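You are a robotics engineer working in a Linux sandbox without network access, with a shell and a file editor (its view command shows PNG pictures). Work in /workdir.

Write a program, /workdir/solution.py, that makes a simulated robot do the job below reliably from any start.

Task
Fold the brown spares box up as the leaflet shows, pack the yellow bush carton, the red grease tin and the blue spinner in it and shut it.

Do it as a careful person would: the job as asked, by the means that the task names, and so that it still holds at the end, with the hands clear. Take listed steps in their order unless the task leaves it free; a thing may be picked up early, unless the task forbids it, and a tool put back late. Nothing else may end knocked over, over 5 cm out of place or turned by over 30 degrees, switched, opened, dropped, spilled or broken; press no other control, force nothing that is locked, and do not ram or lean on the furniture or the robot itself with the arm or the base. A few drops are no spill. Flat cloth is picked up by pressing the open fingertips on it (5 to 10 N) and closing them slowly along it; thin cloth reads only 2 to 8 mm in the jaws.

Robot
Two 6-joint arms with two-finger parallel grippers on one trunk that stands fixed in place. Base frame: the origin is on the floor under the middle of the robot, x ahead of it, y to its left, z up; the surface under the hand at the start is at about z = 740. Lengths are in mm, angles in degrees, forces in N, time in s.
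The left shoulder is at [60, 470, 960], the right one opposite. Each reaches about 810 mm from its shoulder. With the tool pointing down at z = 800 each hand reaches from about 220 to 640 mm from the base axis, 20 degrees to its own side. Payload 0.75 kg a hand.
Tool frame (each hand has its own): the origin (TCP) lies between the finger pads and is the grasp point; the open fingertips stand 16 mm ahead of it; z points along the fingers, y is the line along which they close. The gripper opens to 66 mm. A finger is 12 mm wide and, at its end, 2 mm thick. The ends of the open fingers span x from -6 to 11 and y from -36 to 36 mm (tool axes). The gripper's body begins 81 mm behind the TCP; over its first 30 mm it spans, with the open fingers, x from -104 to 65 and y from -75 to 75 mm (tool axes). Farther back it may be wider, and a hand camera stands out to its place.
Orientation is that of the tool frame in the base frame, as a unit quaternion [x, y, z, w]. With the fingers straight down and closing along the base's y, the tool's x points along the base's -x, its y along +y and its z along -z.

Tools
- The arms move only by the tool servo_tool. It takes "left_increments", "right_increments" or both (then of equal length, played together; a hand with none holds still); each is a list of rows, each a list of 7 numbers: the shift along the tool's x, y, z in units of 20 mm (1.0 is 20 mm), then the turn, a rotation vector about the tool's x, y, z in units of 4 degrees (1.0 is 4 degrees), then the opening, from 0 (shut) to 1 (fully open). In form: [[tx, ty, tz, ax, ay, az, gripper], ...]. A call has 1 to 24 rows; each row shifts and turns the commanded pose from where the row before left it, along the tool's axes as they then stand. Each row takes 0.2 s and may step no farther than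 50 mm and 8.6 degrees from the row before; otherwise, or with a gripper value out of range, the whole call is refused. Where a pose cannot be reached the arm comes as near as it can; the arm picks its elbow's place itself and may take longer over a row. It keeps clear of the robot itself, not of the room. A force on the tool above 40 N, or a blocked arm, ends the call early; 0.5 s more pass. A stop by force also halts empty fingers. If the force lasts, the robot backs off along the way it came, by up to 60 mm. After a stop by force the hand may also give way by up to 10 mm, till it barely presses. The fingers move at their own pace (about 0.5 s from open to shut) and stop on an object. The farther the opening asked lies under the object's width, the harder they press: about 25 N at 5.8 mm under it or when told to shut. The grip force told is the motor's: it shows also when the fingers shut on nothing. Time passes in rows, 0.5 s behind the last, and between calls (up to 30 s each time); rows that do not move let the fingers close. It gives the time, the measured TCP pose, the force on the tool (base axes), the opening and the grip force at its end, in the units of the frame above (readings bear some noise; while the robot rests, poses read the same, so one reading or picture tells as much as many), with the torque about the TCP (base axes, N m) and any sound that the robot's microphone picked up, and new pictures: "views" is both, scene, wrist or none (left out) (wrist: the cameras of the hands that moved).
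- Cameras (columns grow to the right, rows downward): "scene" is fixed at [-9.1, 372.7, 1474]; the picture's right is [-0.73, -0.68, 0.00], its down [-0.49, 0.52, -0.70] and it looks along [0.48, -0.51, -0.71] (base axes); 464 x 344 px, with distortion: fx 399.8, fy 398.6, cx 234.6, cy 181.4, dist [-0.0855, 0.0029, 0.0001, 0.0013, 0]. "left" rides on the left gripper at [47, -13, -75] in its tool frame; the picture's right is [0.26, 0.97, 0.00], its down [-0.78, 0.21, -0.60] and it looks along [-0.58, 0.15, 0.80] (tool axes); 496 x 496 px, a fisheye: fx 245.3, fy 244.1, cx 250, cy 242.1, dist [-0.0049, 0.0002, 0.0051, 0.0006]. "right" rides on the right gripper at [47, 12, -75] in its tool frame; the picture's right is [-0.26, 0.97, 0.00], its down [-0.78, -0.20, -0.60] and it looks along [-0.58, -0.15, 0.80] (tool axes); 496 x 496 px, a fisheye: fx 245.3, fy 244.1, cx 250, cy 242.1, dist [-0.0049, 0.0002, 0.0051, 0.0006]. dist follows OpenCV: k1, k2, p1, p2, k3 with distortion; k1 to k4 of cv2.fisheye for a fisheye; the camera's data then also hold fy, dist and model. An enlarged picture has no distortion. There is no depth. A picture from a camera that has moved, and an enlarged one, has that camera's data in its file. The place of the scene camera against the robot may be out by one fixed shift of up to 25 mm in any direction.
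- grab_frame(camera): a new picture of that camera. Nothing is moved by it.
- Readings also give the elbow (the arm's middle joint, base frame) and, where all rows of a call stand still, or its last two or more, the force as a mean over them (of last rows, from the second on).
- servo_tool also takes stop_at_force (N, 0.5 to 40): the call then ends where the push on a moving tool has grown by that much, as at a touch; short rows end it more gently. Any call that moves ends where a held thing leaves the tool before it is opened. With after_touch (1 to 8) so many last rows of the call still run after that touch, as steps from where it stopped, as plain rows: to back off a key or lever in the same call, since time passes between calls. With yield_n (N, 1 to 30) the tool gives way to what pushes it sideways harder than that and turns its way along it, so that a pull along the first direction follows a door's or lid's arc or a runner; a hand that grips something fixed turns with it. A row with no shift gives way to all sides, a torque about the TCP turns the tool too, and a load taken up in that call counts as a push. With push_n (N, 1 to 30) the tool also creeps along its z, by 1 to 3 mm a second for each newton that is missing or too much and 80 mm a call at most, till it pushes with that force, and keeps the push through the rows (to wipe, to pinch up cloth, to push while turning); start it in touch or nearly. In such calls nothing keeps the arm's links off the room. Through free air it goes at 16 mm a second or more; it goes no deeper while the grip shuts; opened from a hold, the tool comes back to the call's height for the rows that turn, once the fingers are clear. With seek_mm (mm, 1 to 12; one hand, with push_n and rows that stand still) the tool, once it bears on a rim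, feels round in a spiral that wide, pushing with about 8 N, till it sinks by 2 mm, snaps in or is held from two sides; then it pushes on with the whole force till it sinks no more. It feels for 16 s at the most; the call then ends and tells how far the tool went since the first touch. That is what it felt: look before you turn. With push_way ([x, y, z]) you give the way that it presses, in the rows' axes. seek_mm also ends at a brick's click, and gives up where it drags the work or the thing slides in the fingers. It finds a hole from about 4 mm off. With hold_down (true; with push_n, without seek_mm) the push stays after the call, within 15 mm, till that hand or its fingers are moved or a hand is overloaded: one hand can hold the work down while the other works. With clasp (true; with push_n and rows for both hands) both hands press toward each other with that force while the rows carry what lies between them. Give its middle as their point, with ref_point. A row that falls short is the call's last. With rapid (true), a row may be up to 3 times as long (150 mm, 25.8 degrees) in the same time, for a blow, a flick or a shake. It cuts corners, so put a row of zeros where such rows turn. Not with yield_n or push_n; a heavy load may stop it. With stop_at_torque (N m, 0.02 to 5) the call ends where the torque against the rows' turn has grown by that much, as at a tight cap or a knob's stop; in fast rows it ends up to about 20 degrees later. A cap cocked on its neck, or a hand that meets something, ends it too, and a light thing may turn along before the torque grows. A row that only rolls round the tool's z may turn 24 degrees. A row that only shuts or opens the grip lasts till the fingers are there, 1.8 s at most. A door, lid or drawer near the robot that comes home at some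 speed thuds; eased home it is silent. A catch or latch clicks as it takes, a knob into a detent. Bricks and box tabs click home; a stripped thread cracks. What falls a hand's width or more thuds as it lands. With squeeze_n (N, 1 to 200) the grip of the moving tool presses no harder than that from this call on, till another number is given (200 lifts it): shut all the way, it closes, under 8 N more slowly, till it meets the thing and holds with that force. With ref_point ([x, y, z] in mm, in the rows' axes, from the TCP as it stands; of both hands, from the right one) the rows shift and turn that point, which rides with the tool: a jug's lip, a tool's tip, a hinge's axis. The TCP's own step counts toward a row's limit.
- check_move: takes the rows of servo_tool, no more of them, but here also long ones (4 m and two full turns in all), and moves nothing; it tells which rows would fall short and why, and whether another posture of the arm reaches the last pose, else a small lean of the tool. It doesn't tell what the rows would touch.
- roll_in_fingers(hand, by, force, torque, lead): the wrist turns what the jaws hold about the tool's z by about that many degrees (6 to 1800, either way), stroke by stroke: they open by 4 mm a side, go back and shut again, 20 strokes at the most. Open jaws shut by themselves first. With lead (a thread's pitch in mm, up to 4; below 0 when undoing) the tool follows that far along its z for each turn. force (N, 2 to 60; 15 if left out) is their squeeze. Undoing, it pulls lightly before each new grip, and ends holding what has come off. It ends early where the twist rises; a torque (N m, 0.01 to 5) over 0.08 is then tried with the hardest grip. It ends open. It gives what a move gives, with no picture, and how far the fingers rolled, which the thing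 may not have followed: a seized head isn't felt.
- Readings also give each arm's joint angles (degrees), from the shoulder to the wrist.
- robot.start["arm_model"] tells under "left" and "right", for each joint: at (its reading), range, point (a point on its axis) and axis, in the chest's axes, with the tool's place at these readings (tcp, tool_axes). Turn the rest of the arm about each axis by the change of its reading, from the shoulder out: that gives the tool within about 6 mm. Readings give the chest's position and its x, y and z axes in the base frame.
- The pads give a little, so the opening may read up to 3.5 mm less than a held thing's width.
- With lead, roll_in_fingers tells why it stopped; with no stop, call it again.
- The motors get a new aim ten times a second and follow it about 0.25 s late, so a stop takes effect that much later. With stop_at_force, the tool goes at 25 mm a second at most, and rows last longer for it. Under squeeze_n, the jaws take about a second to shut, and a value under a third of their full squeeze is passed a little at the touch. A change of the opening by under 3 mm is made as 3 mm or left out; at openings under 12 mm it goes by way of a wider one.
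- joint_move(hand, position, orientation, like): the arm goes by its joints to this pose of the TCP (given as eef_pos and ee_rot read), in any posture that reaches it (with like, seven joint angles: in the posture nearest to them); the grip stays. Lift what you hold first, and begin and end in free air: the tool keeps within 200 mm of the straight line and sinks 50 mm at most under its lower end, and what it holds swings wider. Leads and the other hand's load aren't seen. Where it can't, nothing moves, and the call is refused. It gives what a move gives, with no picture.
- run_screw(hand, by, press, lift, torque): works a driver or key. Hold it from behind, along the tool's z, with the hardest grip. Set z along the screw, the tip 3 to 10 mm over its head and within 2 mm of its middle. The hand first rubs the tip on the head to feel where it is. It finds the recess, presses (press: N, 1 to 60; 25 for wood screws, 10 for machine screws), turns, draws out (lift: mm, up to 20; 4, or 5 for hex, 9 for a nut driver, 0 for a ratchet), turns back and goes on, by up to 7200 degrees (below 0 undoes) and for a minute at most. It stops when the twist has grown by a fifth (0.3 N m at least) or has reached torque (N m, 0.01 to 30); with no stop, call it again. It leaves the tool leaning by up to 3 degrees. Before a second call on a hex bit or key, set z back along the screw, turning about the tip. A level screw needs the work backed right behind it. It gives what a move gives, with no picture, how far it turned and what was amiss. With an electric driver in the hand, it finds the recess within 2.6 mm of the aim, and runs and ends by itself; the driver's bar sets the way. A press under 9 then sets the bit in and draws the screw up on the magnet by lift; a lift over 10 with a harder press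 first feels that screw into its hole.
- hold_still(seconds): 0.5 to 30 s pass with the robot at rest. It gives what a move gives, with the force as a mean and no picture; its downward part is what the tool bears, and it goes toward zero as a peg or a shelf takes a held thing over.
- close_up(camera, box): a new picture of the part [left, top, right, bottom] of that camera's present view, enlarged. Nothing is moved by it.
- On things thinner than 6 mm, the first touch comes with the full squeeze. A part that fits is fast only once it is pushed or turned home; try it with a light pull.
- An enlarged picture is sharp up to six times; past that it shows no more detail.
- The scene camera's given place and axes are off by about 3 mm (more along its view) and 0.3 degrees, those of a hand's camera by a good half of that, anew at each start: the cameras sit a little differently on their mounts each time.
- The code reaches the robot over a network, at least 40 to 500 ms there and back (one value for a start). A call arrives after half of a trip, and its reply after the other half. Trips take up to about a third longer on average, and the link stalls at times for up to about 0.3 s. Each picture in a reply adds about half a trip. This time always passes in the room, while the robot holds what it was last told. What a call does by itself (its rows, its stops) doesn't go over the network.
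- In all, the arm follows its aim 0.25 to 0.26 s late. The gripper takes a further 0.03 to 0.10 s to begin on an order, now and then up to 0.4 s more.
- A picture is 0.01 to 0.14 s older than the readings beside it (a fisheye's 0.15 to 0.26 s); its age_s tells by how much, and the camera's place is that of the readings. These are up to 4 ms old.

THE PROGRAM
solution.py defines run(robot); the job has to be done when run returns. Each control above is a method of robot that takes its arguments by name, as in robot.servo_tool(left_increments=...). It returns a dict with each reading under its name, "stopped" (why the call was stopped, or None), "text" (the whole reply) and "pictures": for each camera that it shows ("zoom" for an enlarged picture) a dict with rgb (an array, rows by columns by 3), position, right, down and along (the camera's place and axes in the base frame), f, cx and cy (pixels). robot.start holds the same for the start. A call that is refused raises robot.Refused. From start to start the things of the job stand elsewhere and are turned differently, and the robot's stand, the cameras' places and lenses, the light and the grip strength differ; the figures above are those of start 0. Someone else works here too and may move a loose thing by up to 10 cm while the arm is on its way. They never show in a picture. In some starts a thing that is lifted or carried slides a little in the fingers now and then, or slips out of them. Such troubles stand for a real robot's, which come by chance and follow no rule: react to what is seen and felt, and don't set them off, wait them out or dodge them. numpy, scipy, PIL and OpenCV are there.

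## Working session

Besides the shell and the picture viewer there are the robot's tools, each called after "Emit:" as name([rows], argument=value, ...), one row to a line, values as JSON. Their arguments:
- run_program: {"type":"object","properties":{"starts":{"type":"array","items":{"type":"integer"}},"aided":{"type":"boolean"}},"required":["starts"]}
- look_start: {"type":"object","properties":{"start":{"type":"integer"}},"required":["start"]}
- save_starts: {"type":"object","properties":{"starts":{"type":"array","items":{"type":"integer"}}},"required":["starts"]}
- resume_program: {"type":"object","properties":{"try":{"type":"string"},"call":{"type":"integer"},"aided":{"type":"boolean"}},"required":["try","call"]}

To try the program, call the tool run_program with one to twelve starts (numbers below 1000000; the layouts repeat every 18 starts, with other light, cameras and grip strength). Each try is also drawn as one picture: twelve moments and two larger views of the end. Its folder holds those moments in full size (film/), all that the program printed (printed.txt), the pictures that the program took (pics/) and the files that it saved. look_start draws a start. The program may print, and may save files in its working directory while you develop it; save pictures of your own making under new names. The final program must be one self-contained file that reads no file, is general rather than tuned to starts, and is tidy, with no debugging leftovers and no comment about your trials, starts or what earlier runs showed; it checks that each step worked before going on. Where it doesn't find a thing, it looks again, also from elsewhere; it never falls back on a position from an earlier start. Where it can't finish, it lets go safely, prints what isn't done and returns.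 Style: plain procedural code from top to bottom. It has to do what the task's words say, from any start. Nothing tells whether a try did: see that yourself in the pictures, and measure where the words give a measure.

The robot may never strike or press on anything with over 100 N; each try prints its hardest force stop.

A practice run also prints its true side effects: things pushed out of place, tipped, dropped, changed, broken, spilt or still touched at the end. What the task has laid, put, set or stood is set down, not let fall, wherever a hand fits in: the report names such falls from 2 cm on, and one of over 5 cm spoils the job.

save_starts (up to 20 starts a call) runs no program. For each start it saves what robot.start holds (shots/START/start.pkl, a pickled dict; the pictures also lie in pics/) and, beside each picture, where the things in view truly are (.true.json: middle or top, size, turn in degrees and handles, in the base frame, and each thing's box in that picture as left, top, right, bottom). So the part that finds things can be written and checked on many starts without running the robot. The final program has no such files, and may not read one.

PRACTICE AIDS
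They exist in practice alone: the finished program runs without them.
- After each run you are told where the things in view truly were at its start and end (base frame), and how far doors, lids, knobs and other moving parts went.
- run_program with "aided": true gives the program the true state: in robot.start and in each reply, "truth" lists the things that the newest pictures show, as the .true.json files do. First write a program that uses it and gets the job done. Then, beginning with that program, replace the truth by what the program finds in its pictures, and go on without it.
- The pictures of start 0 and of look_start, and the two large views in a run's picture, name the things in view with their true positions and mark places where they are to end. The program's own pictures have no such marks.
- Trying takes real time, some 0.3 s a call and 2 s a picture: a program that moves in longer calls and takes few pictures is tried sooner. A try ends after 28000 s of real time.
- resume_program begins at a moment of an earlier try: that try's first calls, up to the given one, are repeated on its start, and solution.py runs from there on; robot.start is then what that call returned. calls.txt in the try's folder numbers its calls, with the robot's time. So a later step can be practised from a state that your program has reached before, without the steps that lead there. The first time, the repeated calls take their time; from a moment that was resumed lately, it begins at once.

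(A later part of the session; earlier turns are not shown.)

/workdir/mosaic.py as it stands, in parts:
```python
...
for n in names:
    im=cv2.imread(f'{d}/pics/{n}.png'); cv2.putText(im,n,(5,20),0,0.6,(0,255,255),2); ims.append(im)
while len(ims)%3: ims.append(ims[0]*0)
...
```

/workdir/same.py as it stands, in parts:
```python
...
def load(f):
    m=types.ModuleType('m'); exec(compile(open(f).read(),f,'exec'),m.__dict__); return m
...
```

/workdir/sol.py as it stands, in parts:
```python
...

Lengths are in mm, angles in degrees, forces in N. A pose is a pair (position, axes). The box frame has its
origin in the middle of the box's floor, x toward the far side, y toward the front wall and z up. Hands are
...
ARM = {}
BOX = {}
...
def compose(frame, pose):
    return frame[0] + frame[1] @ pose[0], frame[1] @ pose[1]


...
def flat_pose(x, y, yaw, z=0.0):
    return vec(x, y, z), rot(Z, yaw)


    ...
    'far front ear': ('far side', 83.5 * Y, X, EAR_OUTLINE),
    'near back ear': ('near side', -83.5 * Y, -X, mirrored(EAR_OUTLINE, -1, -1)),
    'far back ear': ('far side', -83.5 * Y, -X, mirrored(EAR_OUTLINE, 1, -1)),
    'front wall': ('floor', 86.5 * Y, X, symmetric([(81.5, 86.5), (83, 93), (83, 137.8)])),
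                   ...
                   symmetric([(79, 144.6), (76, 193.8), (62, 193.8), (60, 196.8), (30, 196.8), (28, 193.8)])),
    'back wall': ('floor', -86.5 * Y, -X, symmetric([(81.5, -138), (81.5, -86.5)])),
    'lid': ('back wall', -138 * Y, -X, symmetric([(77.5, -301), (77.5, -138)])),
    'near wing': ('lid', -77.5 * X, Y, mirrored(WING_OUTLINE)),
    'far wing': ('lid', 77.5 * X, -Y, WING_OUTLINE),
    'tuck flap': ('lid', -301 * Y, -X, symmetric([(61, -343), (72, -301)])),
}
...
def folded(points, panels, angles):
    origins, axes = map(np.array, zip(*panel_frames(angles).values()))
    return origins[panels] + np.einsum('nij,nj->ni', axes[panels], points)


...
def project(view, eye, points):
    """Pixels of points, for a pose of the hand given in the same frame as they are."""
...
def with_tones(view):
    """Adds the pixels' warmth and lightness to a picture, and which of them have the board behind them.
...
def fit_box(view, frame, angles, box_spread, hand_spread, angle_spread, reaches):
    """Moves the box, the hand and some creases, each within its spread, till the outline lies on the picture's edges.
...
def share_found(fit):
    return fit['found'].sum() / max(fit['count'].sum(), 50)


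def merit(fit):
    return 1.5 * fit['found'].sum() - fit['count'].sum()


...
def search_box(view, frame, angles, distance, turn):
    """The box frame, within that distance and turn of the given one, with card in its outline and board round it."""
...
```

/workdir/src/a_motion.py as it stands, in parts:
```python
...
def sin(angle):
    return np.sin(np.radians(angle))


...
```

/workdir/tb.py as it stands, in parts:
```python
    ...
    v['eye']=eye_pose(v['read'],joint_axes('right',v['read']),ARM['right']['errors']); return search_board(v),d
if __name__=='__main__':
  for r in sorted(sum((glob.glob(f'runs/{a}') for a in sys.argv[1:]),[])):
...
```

```bash
cd /workdir; ls runs/101_start205 runs/101_start205/film; grep -n "hold_still" runs/101_start205/calls.txt | awk '{print $1,$2}' | tr '\n' ' ' | cut -c1-200; awk '$1>=620 && $1<=700 {printf "%s:%s:%s ", $1,$2,substr($4,1,5)}' runs/101_start205/calls.txt; cat same.py | head -60; cat ed.py
```

```text
runs/101_start205:
calls.txt
film
film.png
pics
printed.txt
solution.py

runs/101_start205/film:
00_0s.png
01_48s.png
02_99s.png
03_159s.png
04_249s.png
05_389s.png
06_534s.png
07_701s.png
08_862s.png
09_1067s.png
10_1314s.png
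11_1538s.png
5:5 5.9 8:8 9.6 11:11 15.0 14:14 20.4 17:17 25.9 20:20 31.8 24:24 39.2 27:27 44.2 30:30 49.5 33:33 54.0 36:36 57.7 48:48 77.3 51:51 80.5 54:54 84.3 57:57 88.5 80:80 120.5 83:83 125.4 86:86 130.7 112:1
620:1020.3:servo 621:1021.5:servo 622:1023.7:servo 623:1025.7:servo 624:1027.5:servo 625:1040.1:hold_ 626:1043.0:servo 627:1044.8:servo 628:1046.8:servo 629:1047.9:hold_ 630:1048.0:grab_ 631:1049.3:joint 632:1051.9:servo 633:1053.2:servo 634:1054.2:servo 635:1056.0:servo 636:1058.2:servo 637:1059.2:servo 638:1060.3:servo 639:1061.9:servo 640:1066.9:servo 641:1069.4:servo 642:1070.4:servo 643:1071.4:servo 644:1073.0:servo 645:1077.4:servo 646:1079.0:servo 647:1080.6:servo 648:1090.2:hold_ 649:1094.8:servo 650:1096.0:servo 651:1097.6:servo 652:1101.4:servo 653:1102.5:hold_ 654:1102.6:grab_ 655:1103.9:joint 656:1106.9:servo 657:1108.1:servo 658:1109.1:servo 659:1111.0:servo 660:1114.0:servo 661:1115.0:servo 662:1116.6:servo 663:1121.6:servo 664:1123.2:servo 665:1124.2:servo 666:1125.2:servo 667:1126.9:servo 668:1131.3:servo 669:1132.9:servo 670:1134.3:servo 671:1143.9:hold_ 672:1148.2:servo 673:1149.4:servo 674:1151.0:servo 675:1154.8:servo 676:1155.9:hold_ 677:1156.0:grab_ 678:1157.6:servo 679:1159.0:servo 680:1160.8:servo 681:1161.8:servo 682:1163.0:servo 683:1164.4:servo 684:1165.6:servo 685:1166.8:servo 686:1167.6:joint 687:1170.5:servo 688:1171.7:servo 689:1173.1:servo 690:1176.1:servo 691:1181.5:servo 692:1184.2:servo 693:1192.8:hold_ 694:1195.2:servo 695:1196.4:servo 696:1197.6:servo 697:1200.2:servo 698:1201.3:hold_ 699:1201.4:grab_ 700:1203.0:servo """old and new program give the same calls and results on saved states, with a stand-in robot"""
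import pickle,types,glob,copy,re,numpy as np
from scipy.spatial.transform import Rotation
def load(f):
    m=types.ModuleType('m'); exec(compile(open(f).read(),f,'exec'),m.__dict__); return m
R='runs/099_start112'
V=[pickle.load(open(f,'rb')) for f in sorted(glob.glob(R+'/view_*.pkl'))]
def trial(m):
    out=[]
    def state(k):
        for s,v in pickle.load(open(f'{R}/state_{k}.pkl','rb'))[0].items():
            x=getattr(m,s); x.clear(); x.update(v) if isinstance(x,dict) else x.extend(v)
    def view(d): return m.with_tones({**d['view'],'clear':d['view']['clear'].astype(np.float32)})
    state(3); out+=[m.solve_errors()]
    for d in V[30::9]:
        m.BOX.update(frame=d['frame'],angles=dict(d['angles'])); v=view(d)
        if 'look' in d['where']: out+=[float(m.measure(v,{})),m.BOX['frame'][0],list(m.BOX['angles'].values())]
        for n in m.THINGS: s=m.spot_thing(v,n,m.vec(400,150,756),m.vec(200,300)); out+=[[0] if s is None else np.r_[s[0],s[1]]]
    state(9)
    for n in m.THINGS:
        g=m.choose_grasp(n,m.vec(380,0,751),[-90],[-16]); out+=[[0] if g is None else np.r_[g[0].ravel(),g[1].ravel()],[m.is_clear(n,l) for l in range(200,600,10)]]
    class Robot:
        Refused=KeyError
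        def __getattr__(s,c):
            def f(**k):
                for h in m.HANDS:
                    if h+'_increments' in k: out.append(np.ravel(k[h+'_increments']))
                return reply(s.stop.pop() if s.stop and c=='servo_tool' else None)
            return f
    def reply(stop=None):
        r={'text':'stopped in row 1: left the tool' if stop else '','stopped':stop}
        for h in m.HANDS:
            p,a=m.ARM[h]['command']; r.update({h+'_eef_pos':p,h+'_ee_rot':Rotation.from_matrix(a).as_quat(),h+'_finger_gap':60.,h+'_ft_force':[20,20,17],h+'_joint angles':[0]*7})
        return r
    rb=Robot(); rb.stop=['x']; m.need=lambda *a:None; m.look=lambda *a:None
    fp=next(d for d in V if 'free_place' in d['where']); m.picture=lambda h:view(fp)
    for k,f in((1,lambda:out.append(m.free_place())),(3,lambda:m.crack_side(m.vec(-81.5,-45,0),-m.X,m.down(8,-90),2.4,9,5)),(5,lambda:(m.raise_front(),m.roll_front())),(7,m.fold_back),(8,lambda:m.fold_wing(-1)),(10,m.guide_tuck)):
        state(k); m.LINK.update(robot=rb,reply=reply(),clicks=0)
        with m.suppress(m.Trouble): f()
    for s in(1,-1):
        state(3); m.LINK.update(reply=reply()); m.crack_side=lambda *a:out.append(np.r_[a[0],a[2].ravel(),a[3:]]) or 20; m.sweep_side=lambda *a:None
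        try: m.fold_side(s)
        except m.Trouble: pass
    return np.concatenate([np.ravel(o) for o in out]).astype(float)
a,b=trial(load('old/sol_100.py')),trial(load('sol.py')); print(a.shape,b.shape,abs(a-b).max())
def sub(f,a,b,n=1):
    f={'a':'src/a_motion.py','b':'src/b_vision.py','c':'src/c_look.py','d':'src/d_things.py','e':'src/e_fold.py','f':'src/f_run.py'}.get(f,f)
    s=open(f).read(); assert s.count(a)>=1,(f,a); assert n==0 or s.count(a)==n,(f,a,s.count(a)); open(f,'w').write(s.replace(a,b))
def between(f,a,b,new):
    f={'a':'src/a_motion.py','b':'src/b_vision.py','c':'src/c_look.py','d':'src/d_things.py','e':'src/e_fold.py','f':'src/f_run.py'}.get(f,f)
    s=open(f).read(); i=s.index(a); j=s.index(b,i) if b else len(s); open(f,'w').write(s[:i]+new+s[j:])
```

```bash
cd /workdir; cat > tw3.py <<'EOF'
import sys,json,glob,types,numpy as np,cv2
m=types.ModuleType('m'); exec(compile(open('sol.py').read(),'sol.py','exec'),m.__dict__)
def mk(d,n):
    j=json.load(open(f'{d}/pics/{n}.json')); rgb=cv2.imread(f'{d}/pics/{n}.png')[...,::-1].copy()
    v={k:j[k] for k in('f','fy','cx','cy','dist')}; 
    R=np.column_stack([j[k] for k in('right','down','along')]); u,_,w=np.linalg.svd(R)
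    clear=np.zeros(rgb.shape[:2],np.uint8); cv2.circle(clear,(250,242),250,1,-1); clear[420:]=0
    for poly in ([(0,280),(178,205),(186,222),(160,410),(0,410)],[(322,168),(496,180),(496,420),(390,400)],[(365,60),(496,60),(496,180),(365,180)]): cv2.fillPoly(clear,[np.array(poly)],0)
    v.update(rgb=rgb,hand='right',eye=(np.array(j['position']),u@w),mount=m.ROOM,clear=clear.astype(np.float32))
    return m.with_tones(v)
if __name__=='__main__':
  d=sys.argv[1]
  m.ARM['right']={'warmth':(0.13,0.1)}
  base={**dict.fromkeys(m.PANELS,0.),**m.FRONT_SEATED,'near back ear':90,'far back ear':90,'back wall':38}
  m.BOX.update(frame=m.flat_pose(388,0,0,m.FLOOR),angles=base,board=None)
  tiles=[]
  for n,ch in zip(sys.argv[2:],[{},{'far wing':85},{'far wing':85,'near wing':92},{'far wing':85,'near wing':92,'tuck flap':78},{'far wing':85,'near wing':92,'tuck flap':78}]):
    m.BOX['board']=np.array([[0,0,0.]]*3); v=mk(d,n); v['board']=np.ones_like(v['clear'])
    a={**base,**ch}
    fr=m.search_box(v,m.BOX['frame'],a,120,20)
    sp={k:6 for k in a if a[k]}; sp['lid']=2
    f=m.fit_box(v,fr,a,(.01,.01),(30,6),sp,(18,12,8,6,4,3,2,2))
    v['eye']=m.compose(f['frame'],f['eye'])
    i=list(m.PANELS).index('far wing')
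    print(n,round(m.share_found(f),2),{k:round(x) for k,x in f['angles'].items() if 'wing' in k or k in('back wall','lid','tuck flap')})
    s=''
    for w in range(68,104,4):
        g=m.fit_box(v,f['frame'],{**f['angles'],'far wing':w},(1,.3),(.4,.12),{'far wing':.1},(3,2))
        s+=f" {w}:{int(g['found'][i])}/{g['count'][i]}"
    print(s)
    big=cv2.resize(v['rgb'][...,::-1],None,fx=4,fy=4,interpolation=cv2.INTER_CUBIC)
    for w,c in((76,(0,0,255)),(92,(0,255,0))):
        p=m.project(v,f['eye'],m.folded(m.RIM,m.RIM_PANEL,{**f['angles'],'far wing':w}))
        for q in p[m.RIM_PANEL==i]: cv2.circle(big,tuple(int(x) for x in (q+.5)*4),1,c,-1)
    c=(p[m.RIM_PANEL==i].mean(0)*4).astype(int); tiles.append(big[c[1]-200:c[1]+200,c[0]-240:c[0]+240])
  while len(tiles)%3: tiles.append(tiles[0]*0)
  cv2.imwrite('v.png',np.vstack([np.hstack(tiles[i:i+3]) for i in range(0,len(tiles),3)]))
EOF
OMP_NUM_THREADS=1 python tw3.py runs/101_start205 688_right 713_right 737_right 760_right 891_right
```

```text
688_right 0.88 {'back wall': 38, 'lid': 1, 'near wing': 0, 'far wing': 0, 'tuck flap': 0}
 68:1/45 72:1/45 76:0/45 80:7/44 84:9/44 88:10/42 92:4/32 96:4/32 100:5/32
713_right 0.87 {'back wall': 36, 'lid': -1, 'near wing': 0, 'far wing': 88, 'tuck flap': 0}
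 68:13/45 72:14/45 76:14/45 80:16/44 84:40/44 88:36/36 92:28/34 96:7/32 100:3/32
737_right 0.98 {'back wall': 39, 'lid': 1, 'near wing': 95, 'far wing': 88, 'tuck flap': 0}
 68:13/45 72:14/45 76:16/45 80:18/45 84:44/44 88:41/42 92:33/33 96:3/32 100:2/32
760_right 0.98 {'back wall': 38, 'lid': 0, 'near wing': 93, 'far wing': 89, 'tuck flap': 77}
 68:12/45 72:15/45 76:15/45 80:16/45 84:43/44 88:43/44 92:36/36 96:5/31 100:3/30
891_right 0.99 {'back wall': 39, 'lid': 0, 'near wing': 93, 'far wing': 88, 'tuck flap': 76}
 68:13/45 72:13/45 76:14/45 80:16/45 84:41/44 88:43/44 92:34/34 96:5/31 100:3/30
```

View /workdir/v.png

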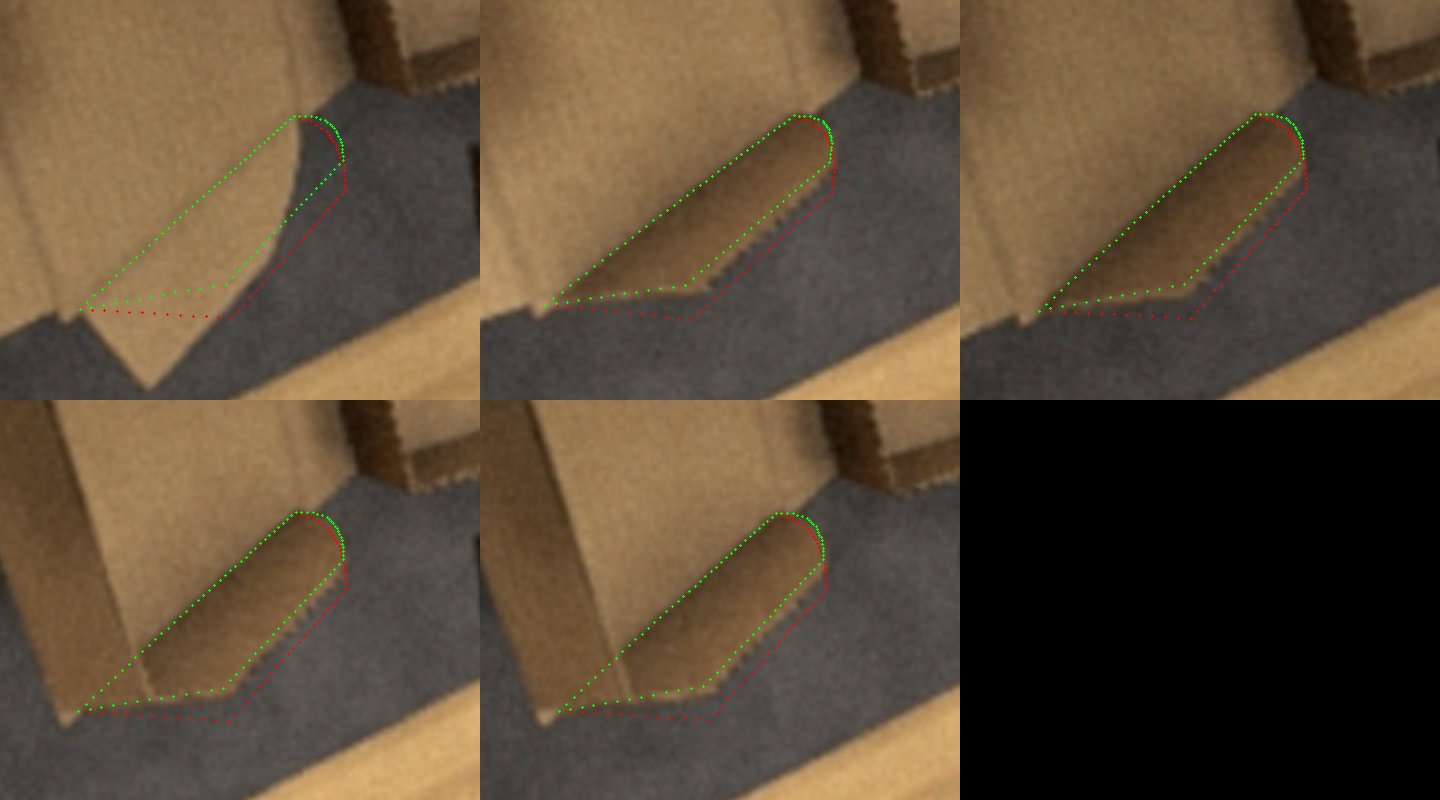

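```bash
cd /workdir; cat > tw4.py <<'EOF'
import pickle,glob,re
for d in sorted(glob.glob('runs/09[5-9]_start*')+glob.glob('runs/100_start*')):
    out=[]
    for f in sorted(glob.glob(d+'/view_*.pkl'))[-32:]:
        v=pickle.load(open(f,'rb'))
        w=' '.join(v['where']) if not isinstance(v['where'],str) else v['where']
        if 'fold_wing' in w or 'fold_tuck' in w or 'shut_lid' in w and 'check' in w and v['view']['hand']=='right':
            a=v['angles']; out.append(f"{w.split('fold_')[-1][:4]}:{a['far wing']:.0f}/{a['near wing']:.0f}")
    print(d,out)
EOF
OMP_NUM_THREADS=1 timeout 200 python tw4.py; sed -n 1,200p harness.py | head -90
```

```text
runs/095_start10 ['wing:0/0', 'wing:94/0', 'tuck:94/95']
runs/095_start13 []
runs/095_start16 ['wing:0/0', 'wing:95/0', 'tuck:95/95']
runs/095_start17 ['wing:0/0', 'wing:95/0', 'tuck:95/94']
runs/095_start20 ['wing:0/0', 'wing:91/0', 'tuck:92/94']
runs/095_start21 []
runs/095_start22 []
runs/095_start23 ['wing:92/0']
runs/095_start24 ['wing:0/0', 'wing:93/0', 'tuck:93/95']
runs/095_start26 ['wing:0/0', 'wing:92/0', 'tuck:93/94']
runs/095_start5 ['wing:0/0', 'wing:92/0', 'tuck:93/95']
runs/095_start7 []
runs/096_start7 []
runs/097_start7 []
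runs/098_start100 ['wing:0/0', 'wing:94/0', 'tuck:94/95']
runs/098_start101 ['wing:0/0', 'wing:95/0', 'tuck:95/94']
runs/098_start102 []
runs/098_start103 ['wing:0/0']
runs/098_start104 ['wing:0/0', 'wing:91/0', 'tuck:92/95']
runs/098_start105 ['wing:0/0', 'wing:95/0', 'tuck:95/92']
runs/098_start106 ['wing:0/0', 'wing:95/0', 'tuck:95/95']
runs/098_start107 ['wing:0/0', 'wing:91/0', 'tuck:92/95']
runs/098_start108 ['wing:0/0', 'wing:95/0', 'tuck:95/94']
runs/098_start109 ['wing:0/0', 'wing:94/0', 'tuck:94/93']
runs/098_start110 ['wing:0/0', 'wing:95/0', 'tuck:95/95']
runs/098_start111 ['wing:0/0', 'wing:92/0', 'tuck:93/92']
runs/099_start102 ['wing:0/0', 'wing:94/0', 'tuck:94/94']
runs/099_start103 ['wing:0/0', 'wing:94/0', 'tuck:94/94']
runs/099_start112 ['wing:0/0', 'wing:95/0', 'tuck:95/92']
runs/099_start113 ['wing:0/0', 'wing:95/0', 'tuck:95/95']
runs/099_start114 ['wing:0/0', 'wing:95/0', 'tuck:95/92']
runs/099_start115 ['wing:0/0', 'wing:92/0', 'tuck:92/95']
runs/099_start116 ['wing:0/0', 'wing:95/0', 'tuck:95/92']
runs/099_start117 ['wing:0/0', 'wing:95/0', 'tuck:95/95']
runs/099_start118 ['wing:0/0', 'wing:92/0', 'tuck:92/95']
runs/099_start119 ['wing:0/0', 'wing:95/0', 'tuck:95/94']
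runs/099_start120 ['wing:0/0', 'wing:91/0', 'tuck:92/94']
runs/099_start121 ['wing:0/0', 'wing:95/0', 'tuck:95/95']
runs/100_start115 []
"""development wrapper: logging, truth, saved views, resume"""
import sys, os, pickle, traceback, time, types, json
import numpy as np
np.set_printoptions(precision=1, suppress=True, linewidth=220)
if not os.path.exists('sol_used.py'): open('sol_used.py','w').write(open('/workdir/sol.py').read())
P=types.ModuleType('sol'); exec(compile(open('sol_used.py').read(),'sol_used.py','exec'),P.__dict__)
D=dict(told={},n=0,seen={},truth={},offset=None,views=0)
SHORT={'right side':'sN','left side':'sF','right front ear':'eNF','left front ear':'eFF','right back ear':'eNB','left back ear':'eFB','front wall':'fw','wall top':'top','inner wall':'in','back wall':'bk','lid':'lid','right lid wing':'wN','left lid wing':'wF','lid flap':'tk'}
LONG={k:k.replace('right','near').replace('left','far').replace('lid wing','wing').replace('lid flap','tuck flap') for k in SHORT}
BRIEF={LONG[k]:v for k,v in SHORT.items()}
STORES=('ARM','BOX','SIGHTS','TOUCHES','PLACES','SEEN','PARKED')
def log(*a):
    with open('log.txt','a') as f: print(*a,file=f)
def note(r):
    if r.get('truth'):
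        D['truth']={t['name'].replace('brown spares box ','').replace('brown spares ',''):t for t in r['truth']}; D['seen'].update(D['truth'])
def true_frame():
    T=D['truth']
    if 'box' not in T: return None
    b=T['box']; A=[0]; B=[complex(*b['centre'][:2])]; ys=[np.radians(b['yaw']%360-180)]
    for k,uv,z in(('right side',-81.5,1j),('left side',81.5,-1j),('front wall',86.5j,1),('back wall',-86.5j,-1)):
        if k in T: A.append(uv); B.append(complex(*T[k]['pivot'][:2])); ys.append(np.angle(complex(*T[k]['axis'][:2])/z))
    A=np.array(A); B=np.array(B); y=np.mean(ys)
    if len(A)>3: y=(y+np.angle(((B-B.mean())*np.conj(A-A.mean())).sum()))/2
    t=(B-np.exp(1j*y)*A).mean(); return P.flat_pose(t.real,t.imag,np.degrees(y),P.FLOOR)
def own_frame():
    F=true_frame()
    return F if F is None or D['offset'] is None else P.compose(D['offset'],F)
def true_angles(): return {LONG[k]:t['now'] for k,t in {**D['seen'],**D['truth']}.items() if k in LONG}
def brief():
    T=D['truth']; F=own_frame(); s=''
    if F is not None:
        w=P.within(P.BOX['frame'],F); s=f"box{w[0][0]:.0f},{w[0][1]:.0f},{P.heading(w[1]):.0f}"+(f" t{T['box']['tilt']}" if T.get('box',{}).get('tilt') else '')
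    ch={k:t['now'] for k,t in T.items() if k in SHORT and abs(t['now']-D.setdefault('told',{}).get(k,0))>=1.5}; D['told'].update(ch)
    return s+' '+' '.join(f"{SHORT[k]}={v:.0f}" for k,v in sorted(ch.items()))
def where(): return '>'.join(f.name for f in traceback.extract_stack() if f.filename=='sol_used.py' and f.name not in('run','attempt','move','to','along','play','call','wait')).split('>',1)[-1]
def _grid(x,y,z,s=14): return np.array(np.meshgrid(*[np.linspace(a,b,int((b-a)/s)+2) for a,b in(x,y,z)])).reshape(3,-1).T
BODY=np.vstack([_grid((-30,30),(-75,75),(-125,-81)),_grid((-112,0),(-25,25),(-150,-84)),_grid((30,65),(-35,35),(-130,-70)),_grid((-35,35),(-35,35),(-230,-125))])
def cloud(t,R,g):
    f=[[x*np.interp(b,[0,62,97],[5,31,31])+3.5*(b<10),s*(g/2+y),16-b] for b in range(0,97,8) for x in(-1,0,1) for s in(-1,1) for y in(b*.087,min(2+b*.45,26))]
    return t-R@P.TIP+np.vstack([f,BODY])@R.T
def patch(name):
    def deco(f):
        old=getattr(P,name); setattr(P,name,lambda *a,**k:f(old,*a,**k))
    return deco
@patch('call')
def _(old,control,**k):
    b={h:P.reading(h) for h in P.HANDS}; r=old(control,**k); D['n']+=1; note(r)
    if control=='joint_move': log('   >> anchor',k['hand'],P.difference(P.reading(k['hand']),b[k['hand']]))
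    with open('trace.pkl','ab') as f:
        for h in P.HANDS:
            if h+'_increments' in k: a=P.ARM[h]; pickle.dump(dict(n=D['n'],hand=h,rows=k[h+'_increments'],cmd=a['command'],read=P.reading(h),before=b[h],load=a['load'],anchored=a['anchored'],stopped=r['stopped'],carries=a['carries'],F=r[h+'_ft_force'],where=where()),f)
    ex=[l for l in r['text'].split('\n') if control=='servo_tool' and l and not l.startswith(('left_','right_','time','chest','left joints','right joints','stops so far'))]
    if ex: log('   >>',D['n'],' | '.join(ex)[:160])
    return r
@patch('commands_for')
def _(old,h,path):
    from scipy.spatial import cKDTree
    o='left' if h=='right' else 'right'; t=cKDTree(cloud(*P.tip(o,P.ROOM),P.gap(o))); cl=[cloud(*w[:3]) for w in path[::3]+path[-1:]]
    m=min(t.query(c[::3])[0].min() for c in cl); b=np.vstack([c[-len(BODY):] for c in cl]); J=np.array([P.posture(h,w[:2]) for w in path[::2]+path[-1:]])
    w=[f'{n}={v:.0f}' for n,v,bad in(('hands',m,m<15),('low',b[:,2].min()-748,b[:,2].min()<758),('plat',np.r_[999,b[b[:,2]<838,0]].min(),np.r_[999,b[b[:,2]<838,0]].min()<195),
       ('Lmax',J[:,0].max(),J[:,0].max()>580),('Lmin',J[:,0].min(),J[:,0].min()<235),('fr',abs(J[:,1]).max(),abs(J[:,1]).max()>170),('pitch',J[:,2].max(),J[:,2].max()>122),('pitch',J[:,2].min(),J[:,2].min()<10),('roll',abs(J[:,3]).max(),abs(J[:,3]).max()>173)) if bad]
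    if w: log('   !!',h,where(),*w)
    D.setdefault('goal',{})[h]=path[-1]
    return old(h,path)
def status(h):
    p,R=P.tip(h); e=P.BOX['frame'][1].T@(P.tip(h,P.ROOM)[0]-D['goal'][h][0]); r=P.LINK['reply']
    log(D['n'],where(),h[0],p.round(),'e',e,'Fz',round(r[h+'_ft_force'][2]),'g',P.gap(h),'|',brief())
@patch('move')
def _(old,w,*a,**k):
    try: old(w,*a,**k)
    finally:
        for h in w: status(h)
@patch('grip')
def _(old,h,*a,**k): old(h,*a,**k); status(h)
@patch('picture')
def _(old,h):
    v=old(h); D['views']+=1; v['id']=D['n']
    pickle.dump(dict(view={k:(x.astype(np.uint8) if k=='clear' else x) for k,x in v.items() if k not in('tones','board')},where=where(),frame=P.BOX['frame'],angles=dict(P.BOX['angles']),own=own_frame(),true=true_angles(),now=D['truth'],offset=D['offset'],arm=P.ARM[h]),open(f'view_{D["n"]:04d}.pkl','wb'))
    return v
@patch('solve_errors')
def _(old):
    m=old(); F=true_frame()
    if F is not None: G=P.BOX['frame']; R=G[1]@F[1].T; D['offset']=(G[0]-R@F[0],R)
    log('## cal',len(m),m.mean().round(1),np.sort(m)[-3:],'off',None if F is None else P.difference(P.BOX['frame'],F)[[0,1,5]])
    pickle.dump((P.SIGHTS,P.TOUCHES,P.PLACES,F),open('sights.pkl','wb')); return m
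@patch('measure')
def _(old,view,expected):
    pickle.dump(expected,open(f'expect_{view["id"]:04d}.pkl','wb')); F=own_frame(); A=true_angles(); ok=True
    if D['use']!='truth': ok=old(view,expected)
```

```bash
cd /workdir; cat > tw5.py <<'EOF'
from tw3 import *
d='runs/101_start205'
m.ARM['right']={'warmth':(0.13,0.1)}
base={**dict.fromkeys(m.PANELS,0.),**m.FRONT_SEATED,'near back ear':90,'far back ear':90,'back wall':38,'far wing':85,'near wing':92,'tuck flap':78}
m.BOX.update(frame=m.flat_pose(388,0,0,m.FLOOR),angles=base,board=np.array([[0,0,0.]]*3))
v=mk(d,'891_right'); v['board']=np.ones_like(v['clear'])
fr=m.search_box(v,m.BOX['frame'],base,120,20)
f0=m.fit_box(v,fr,base,(.01,.01),(30,6),{k:6 for k in base if base[k]},(18,12,8,6,4,3,2,2))
tiles=[]
for n in('924_right','956_right','986_right'):
    v=mk(d,n); v['board']=np.ones_like(v['clear']); v['eye']=m.compose(fr,f0['eye'])
    fs=[m.fit_box(v,fr,{**f0['angles'],'back wall':b,'lid':l},(4,1.2),(3,1),{'back wall':5,'lid':5,'far wing':5,'near wing':5,'tuck flap':3},(12,8,6,4,3,2,2)) for b in(45,55,65,75,85) for l in(5,15,25,35)]
    for f in sorted(fs,key=m.merit)[-2:]: print(n,m.merit(f),round(m.share_found(f),2),{k:round(x) for k,x in f['angles'].items() if 'wing' in k or k in('back wall','lid','tuck flap')})
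    tiles.append(cv2.resize(v['rgb'][40:250,200:400,::-1],None,fx=2.5,fy=2.5,interpolation=cv2.INTER_CUBIC))
im=[cv2.resize(cv2.imread(f'{d}/pics/{n}_left.png'),(500,500)) for n in(912,943,975)]
cv2.imwrite('v.png',np.vstack([np.hstack(tiles),np.hstack(im)]))
EOF
OMP_NUM_THREADS=1 python tw5.py; grep -c "fold_wing>grip\|fold_wing" runs/*/log.txt 2>/dev/null | awk -F: '$2>45' | tail -20; cat hack_faults.py | head -40
```

```text
924_right 110.0 0.96 {'back wall': 42, 'lid': 18, 'near wing': 93, 'far wing': 85, 'tuck flap': 76}
924_right 111.5 0.97 {'back wall': 44, 'lid': 16, 'near wing': 93, 'far wing': 85, 'tuck flap': 76}
956_right 99.0 0.96 {'back wall': 43, 'lid': 18, 'near wing': 94, 'far wing': 85, 'tuck flap': 76}
956_right 99.0 0.95 {'back wall': 45, 'lid': 16, 'near wing': 93, 'far wing': 86, 'tuck flap': 75}
986_right 92.5 0.93 {'back wall': 42, 'lid': 19, 'near wing': 93, 'far wing': 87, 'tuck flap': 76}
986_right 93.5 0.93 {'back wall': 44, 'lid': 16, 'near wing': 93, 'far wing': 89, 'tuck flap': 75}
runs/089_start5/log.txt:49
runs/093_start0/log.txt:49
runs/093_start15/log.txt:46
runs/093_start4/log.txt:60
runs/093_start7/log.txt:48
runs/095_start10/log.txt:48
runs/095_start16/log.txt:46
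runs/095_start5/log.txt:51
runs/098_start103/log.txt:70
runs/098_start107/log.txt:49
runs/098_start110/log.txt:46
runs/099_start103/log.txt:46
runs/099_start114/log.txt:48
runs/099_start115/log.txt:46
# development only: provoke the recovery paths on some start numbers
START=int(os.path.basename(os.getcwd()).split('start')[1])
PLAN={20:[('rock_pinch',1)],
      21:[('shut_lid',4,'left')],
      23:[('fold_wing',9),('fold_tuck',6)],
      24:[('sweep_side',8),('fold_ear',6),('raise_front',22),('fold_back',22)],
      26:[('set_down',1),('roll_front',9)]}.get(START,[])
COUNT={}
if PLAN: D['strict']=len(PLAN)+3
if START==22:
    for n,p in (('blue spinner',(52,-5)),('yellow bush carton',(-28,44))): P.THINGS[n]=(*P.THINGS[n][:3],p)
@patch('move')
def _(old,w,*a,**k):
    names=[f.name for f in traceback.extract_stack() if f.filename=='sol_used.py']
    for item in list(PLAN):
        if item[0] in names and (len(item)<3 or list(w)==[item[2]] and names[-2]==item[0]):
            COUNT[item]=COUNT.get(item,0)+1
            if COUNT[item]>=item[1]: PLAN.remove(item); P.need(False,'INJECTED in '+item[0])
    old(w,*a,**k)
```

View /workdir/v.png

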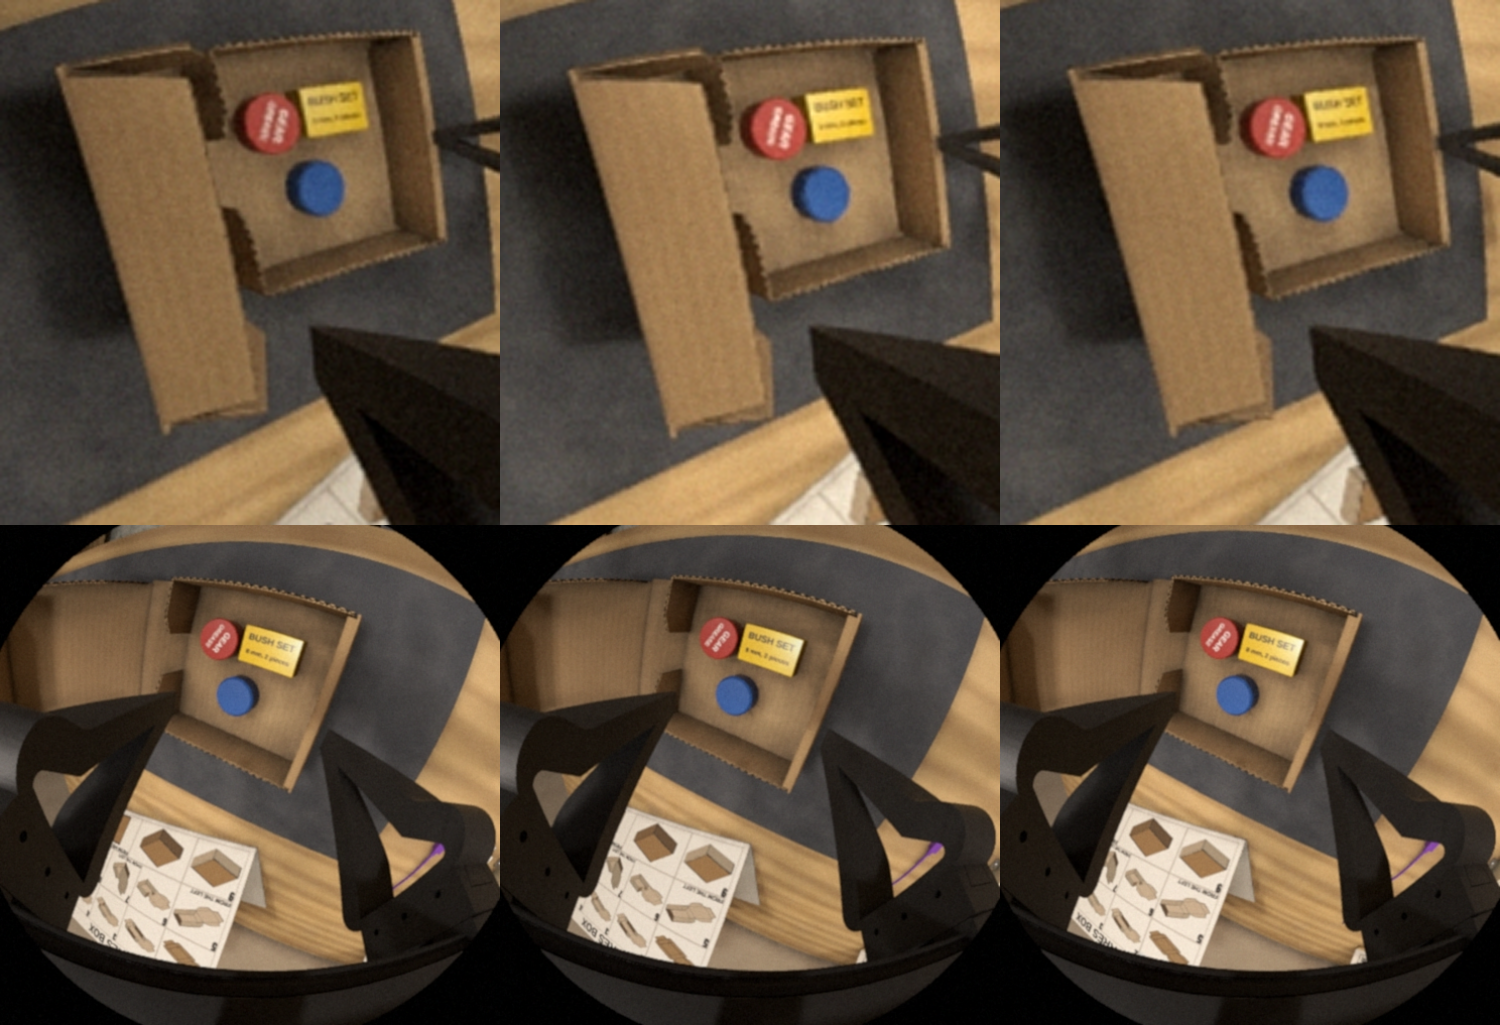

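```bash
cd /workdir; cat > tw4.py <<'EOF'
import pickle,glob,re,numpy as np
for d in sorted(glob.glob('runs/09[3-9]_start*')):
    for f in sorted(glob.glob(d+'/view_*.pkl'))[-8:]:
        v=pickle.load(open(f,'rb'))
        if 'check_packing' in v['where'] and v['view']['hand']=='right':
            a,t=v['angles'],v['true']
            c=lambda s:1-50.8*np.sin(np.radians(t[s+' side']-90))+17.5*np.sin(np.radians(t[s+' wing']-90))
            print(d[5:],*[f"{s}: side {t[s+' side']:.1f}({a[s+' side']:.1f}) wing {t[s+' wing']:.1f}({a[s+' wing']:.1f}) ear {t[s+' back ear']:.0f} c={c(s):.1f} |" for s in('far','near')])
EOF
OMP_NUM_THREADS=1 timeout 200 python tw4.py
sed -i "s/if 'wing' in k or k in('back wall','lid','tuck flap')/if 'wing' in k or 'side' in k or 'back' in k/; s/k:round(x) for/k:round(float(x),1) for/" tw3.py; OMP_NUM_THREADS=1 python tw3.py runs/101_start205 688_right 713_right 737_right 760_right 891_right | grep right
grep -n "fold_wing" runs/095_start23/log.txt | cut -c1-170 | head -60
```

```text
095_start10 far: side 91.2(90.6) wing 93.1(94.3) ear 88 c=0.9 | near: side 89.2(89.1) wing 94.1(94.8) ear 89 c=3.0 |
095_start16 far: side 91.2(90.5) wing 93.5(95.0) ear 89 c=1.0 | near: side 89.1(89.4) wing 93.7(95.0) ear 89 c=2.9 |
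095_start17 far: side 91.4(90.1) wing 93.2(94.7) ear 89 c=0.7 | near: side 89.3(89.7) wing 93.0(94.3) ear 89 c=2.5 |
095_start20 far: side 91.0(90.3) wing 90.2(91.6) ear 88 c=0.2 | near: side 89.1(89.4) wing 93.0(94.4) ear 89 c=2.7 |
095_start23 far: side 91.4(90.8) wing 0.0(91.8) ear 89 c=-17.7 | near: side 89.8(90.3) wing 93.1(95.1) ear 89 c=2.1 |
095_start24 far: side 90.9(90.4) wing 91.9(93.4) ear 88 c=0.8 | near: side 89.2(89.4) wing 94.0(95.2) ear 89 c=2.9 |
095_start26 far: side 90.0(89.5) wing 92.0(92.7) ear 88 c=1.6 | near: side 89.1(89.2) wing 92.4(93.7) ear 89 c=2.5 |
095_start5 far: side 89.2(88.8) wing 91.4(92.9) ear 86 c=2.1 | near: side 89.2(89.4) wing 93.0(94.5) ear 89 c=2.6 |
098_start100 far: side 91.2(90.8) wing 91.9(93.5) ear 89 c=0.5 | near: side 89.1(89.3) wing 93.8(94.8) ear 89 c=3.0 |
098_start101 far: side 90.4(90.1) wing 93.6(94.7) ear 89 c=1.7 | near: side 89.4(89.4) wing 92.4(93.9) ear 89 c=2.3 |
098_start104 far: side 90.7(89.9) wing 91.3(91.6) ear 88 c=0.8 | near: side 88.8(89.0) wing 93.5(94.7) ear 89 c=3.1 |
098_start105 far: side 91.4(90.3) wing 93.2(94.6) ear 89 c=0.7 | near: side 89.8(90.4) wing 92.8(92.0) ear 88 c=2.0 |
098_start106 far: side 91.3(90.8) wing 93.3(95.0) ear 89 c=0.9 | near: side 88.9(89.2) wing 93.2(94.5) ear 89 c=3.0 |
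098_start107 far: side 90.9(90.1) wing 91.2(91.8) ear 88 c=0.6 | near: side 89.1(89.1) wing 93.3(94.6) ear 89 c=2.8 |
098_start108 far: side 91.3(90.5) wing 93.6(94.5) ear 88 c=0.9 | near: side 89.2(89.3) wing 92.9(94.5) ear 89 c=2.6 |
098_start109 far: side 91.0(90.7) wing 93.1(94.4) ear 89 c=1.1 | near: side 89.1(89.3) wing 92.8(94.7) ear 89 c=2.7 |
098_start110 far: side 91.0(90.5) wing 93.4(95.0) ear 88 c=1.2 | near: side 89.1(89.2) wing 93.6(95.0) ear 89 c=2.9 |
098_start111 far: side 91.2(90.5) wing 92.0(92.7) ear 88 c=0.5 | near: side 88.8(89.0) wing 92.2(92.0) ear 89 c=2.7 |
099_start102 far: side 91.4(91.2) wing 93.3(94.6) ear 89 c=0.8 | near: side 89.5(89.8) wing 93.2(94.5) ear 89 c=2.4 |
099_start103 far: side 91.3(90.7) wing 92.8(93.8) ear 89 c=0.7 | near: side 88.9(89.0) wing 92.5(94.2) ear 89 c=2.7 |
099_start112 far: side 91.3(90.6) wing 93.7(94.7) ear 88 c=1.0 | near: side 89.1(89.5) wing 93.0(92.0) ear 89 c=2.7 |
099_start113 far: side 90.6(90.0) wing 93.9(95.4) ear 88 c=1.7 | near: side 89.2(89.3) wing 93.5(94.9) ear 89 c=2.8 |
099_start114 far: side 90.1(90.0) wing 93.6(94.7) ear 88 c=2.0 | near: side 89.8(89.7) wing 91.4(92.5) ear 89 c=1.6 |
099_start115 far: side 91.3(90.7) wing 91.6(92.3) ear 89 c=0.3 | near: side 88.8(89.1) wing 93.9(94.8) ear 89 c=3.3 |
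099_start115 far: side 91.2(90.7) wing 91.6(92.4) ear 89 c=0.4 | near: side 89.1(88.9) wing 93.7(94.7) ear 89 c=2.9 |
099_start115 far: side 91.2(91.0) wing 91.2(92.4) ear 89 c=0.3 | near: side 89.3(88.8) wing 91.7(95.0) ear 89 c=2.1 |
099_start115 far: side 91.2(91.0) wing 90.8(92.4) ear 89 c=0.2 | near: side 89.5(89.1) wing 91.0(94.6) ear 88 c=1.7 |
099_start116 far: side 90.9(90.1) wing 93.7(95.0) ear 89 c=1.3 | near: side 88.9(89.2) wing 93.3(92.0) ear 89 c=3.0 |
099_start117 far: side 91.4(90.8) wing 93.8(95.0) ear 89 c=0.9 | near: side 89.1(89.0) wing 93.4(95.0) ear 89 c=2.8 |
099_start118 far: side 91.3(90.7) wing 91.2(92.0) ear 88 c=0.2 | near: side 89.8(89.9) wing 93.7(95.0) ear 89 c=2.3 |
099_start119 far: side 91.1(90.4) wing 94.0(95.4) ear 89 c=1.2 | near: side 89.2(88.9) wing 92.7(94.5) ear 89 c=2.5 |
099_start120 far: side 91.3(90.8) wing 91.4(92.1) ear 89 c=0.3 | near: side 88.9(89.5) wing 93.1(95.1) ear 89 c=2.9 |
099_start121 far: side 91.1(90.5) wing 93.9(95.2) ear 88 c=1.2 | near: side 89.1(89.4) wing 93.6(94.9) ear 89 c=2.9 |
688_right 0.88 {'near side': 89.2, 'far side': 91.1, 'near back ear': 89.6, 'far back ear': 89.9, 'back wall': 38.0, 'near wing': 0.0, 'far wing': 0.0}
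713_right 0.87 {'near side': 90.4, 'far side': 91.4, 'near back ear': 89.7, 'far back ear': 89.8, 'back wall': 36.3, 'near wing': 0.0, 'far wing': 87.6}
737_right 0.98 {'near side': 90.9, 'far side': 89.6, 'near back ear': 89.9, 'far back ear': 90.0, 'back wall': 38.5, 'near wing': 94.6, 'far wing': 87.9}
760_right 0.98 {'near side': 88.4, 'far side': 91.3, 'near back ear': 89.4, 'far back ear': 89.9, 'back wall': 38.1, 'near wing': 92.8, 'far wing': 88.7}
891_right 0.99 {'near side': 89.7, 'far side': 90.6, 'near back ear': 89.5, 'far back ear': 89.8, 'back wall': 39.1, 'near wing': 93.2, 'far wing': 88.4}
502:591 fold_wing>travel r [ 113. -325.  190.] e [-0.  -1.7 -1.1] Fz 2 g 44.0 | box-0,1,-0 
503:592 fold_wing>settle r [ 112. -284.  158.] e [-1.1  0.4 -1.9] Fz 4 g 44.0 | box-0,1,-0 
504:593 fold_wing>settle r [ 112. -285.  157.] e [-1.4 -0.5 -2.7] Fz 0 g 44.0 | box-0,2,-0 
505:594 fold_wing>settle r [ 111. -285.  159.] e [-1.9 -0.4 -1.2] Fz -3 g 44.0 | box-0,2,0 
506:595 fold_wing>settle r [ 113. -284.  160.] e [ 0.5  0.1 -0.4] Fz -4 g 44.0 | box-0,2,0 
507:596 fold_wing r [ 111. -232.  114.] e [-2.3 -1.6 -1.8] Fz 3 g 44.0 | box-0,1,0 
508:597 fold_wing r [ 111. -218.  128.] e [-2.  -1.5 -2. ] Fz 1 g 9.1 | box-0,1,0 
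509:598 fold_wing>settle r [ 111. -218.  128.] e [-2.2 -0.8 -2.2] Fz 2 g 9.1 | box-0,1,0 
510:## TROUBLE 598 fold_wing>settle INJECTED in fold_wing
511:## PRINT While folding the wings and the tuck flap: INJECTED in fold_wing.
530:   !! right fold_wing>travel Lmin=216
531:618 fold_wing>travel r [-114. -323.  190.] e [-1.4 -0.3 -2.6] Fz 0 g 44.0 | box0,2,-0 
532:   !! right fold_wing>settle Lmin=203
533:619 fold_wing>settle r [-114. -284.  159.] e [-0.7 -0.  -1.7] Fz 5 g 44.0 | box0,2,-0 
534:   !! right fold_wing Lmin=200
535:620 fold_wing r [-114. -230.  116.] e [-0.9 -0.6 -0.5] Fz 3 g 44.0 | box-0,2,-0 
536:   !! right fold_wing Lmin=204
537:621 fold_wing r [-113. -180.  158.] e [-0.1 -1.6 -2.2] Fz -1 g 9.1 | box-0,2,-0 
538:622 fold_wing>settle r [-113. -180.  159.] e [-0.3 -1.  -0.6] Fz -6 g 9.1 | box-0,2,-0 
539:623 fold_wing>settle r [-113. -178.  161.] e [0.1 1.1 1.1] Fz 0 g 9.1 | box-0,2,-0 
540:624 fold_wing r [-113. -176.  162.] e [0.3 2.9 2.2] Fz 0 g 2.1 | box-0,2,-0 
541:625 fold_wing r [ -88. -150.  177.] e [-1.5 -0.7 -0.1] Fz -1 g 2.2 | box-0,2,-0 lid=3 wN=73
542:626 fold_wing r [ -95. -150.  175.] e [-5.3  0.3 -1.7] Fz -3 g 8.8 | box-0,2,-0 wN=55
543:627 fold_wing>settle r [ -94. -149.  175.] e [-3.9  1.2 -1.6] Fz -2 g 9.0 | box-0,2,-0 wN=57
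544:628 fold_wing>settle r [ -92. -147.  177.] e [-2.4  3.1  0.3] Fz -4 g 9.0 | box-1,2,-0 wN=59
545:629 fold_wing r [ -90. -148.  177.] e [-0.1  2.2  0.6] Fz -3 g 1.9 | box-1,2,-0 lid=1 wN=67
546:630 fold_wing r [ -57. -165.  168.] e [-2.6  0.9 -0.2] Fz 3 g 1.9 | box-1,2,-0 lid=5 wN=127
547:631 fold_wing r [ -51. -176.  162.] e [-3.3  0.1 -0. ] Fz 5 g 1.9 | box-1,2,-0 tk=-18 wN=144
548:632 fold_wing r [ -47. -184.  157.] e [-3.  -1.7 -1.1] Fz 4 g 1.9 | box-1,2,-0 lid=3 tk=-28 wN=155
549:634 fold_wing r [ -74. -192.  156.] e [ 0.6 -0.5 -0.3] Fz 0 g 1.8 | box-0,2,0 lid=1 tk=1 wN=94
550:635 fold_wing r [ -74. -192.  156.] e [ 0.4 -0.5 -0.2] Fz -1 g 29.8 | box-0,2,0 
551:636 fold_wing r [ -69. -215.  252.] e [-0.3 -2.9 -1.5] Fz -7 g 29.8 | box-0,2,0 
552:637 fold_wing>look>travel r [ -12. -252.  298.] e [-2.1 -2.  -1.5] Fz -6 g 65.8 | box-1,2,0 
```

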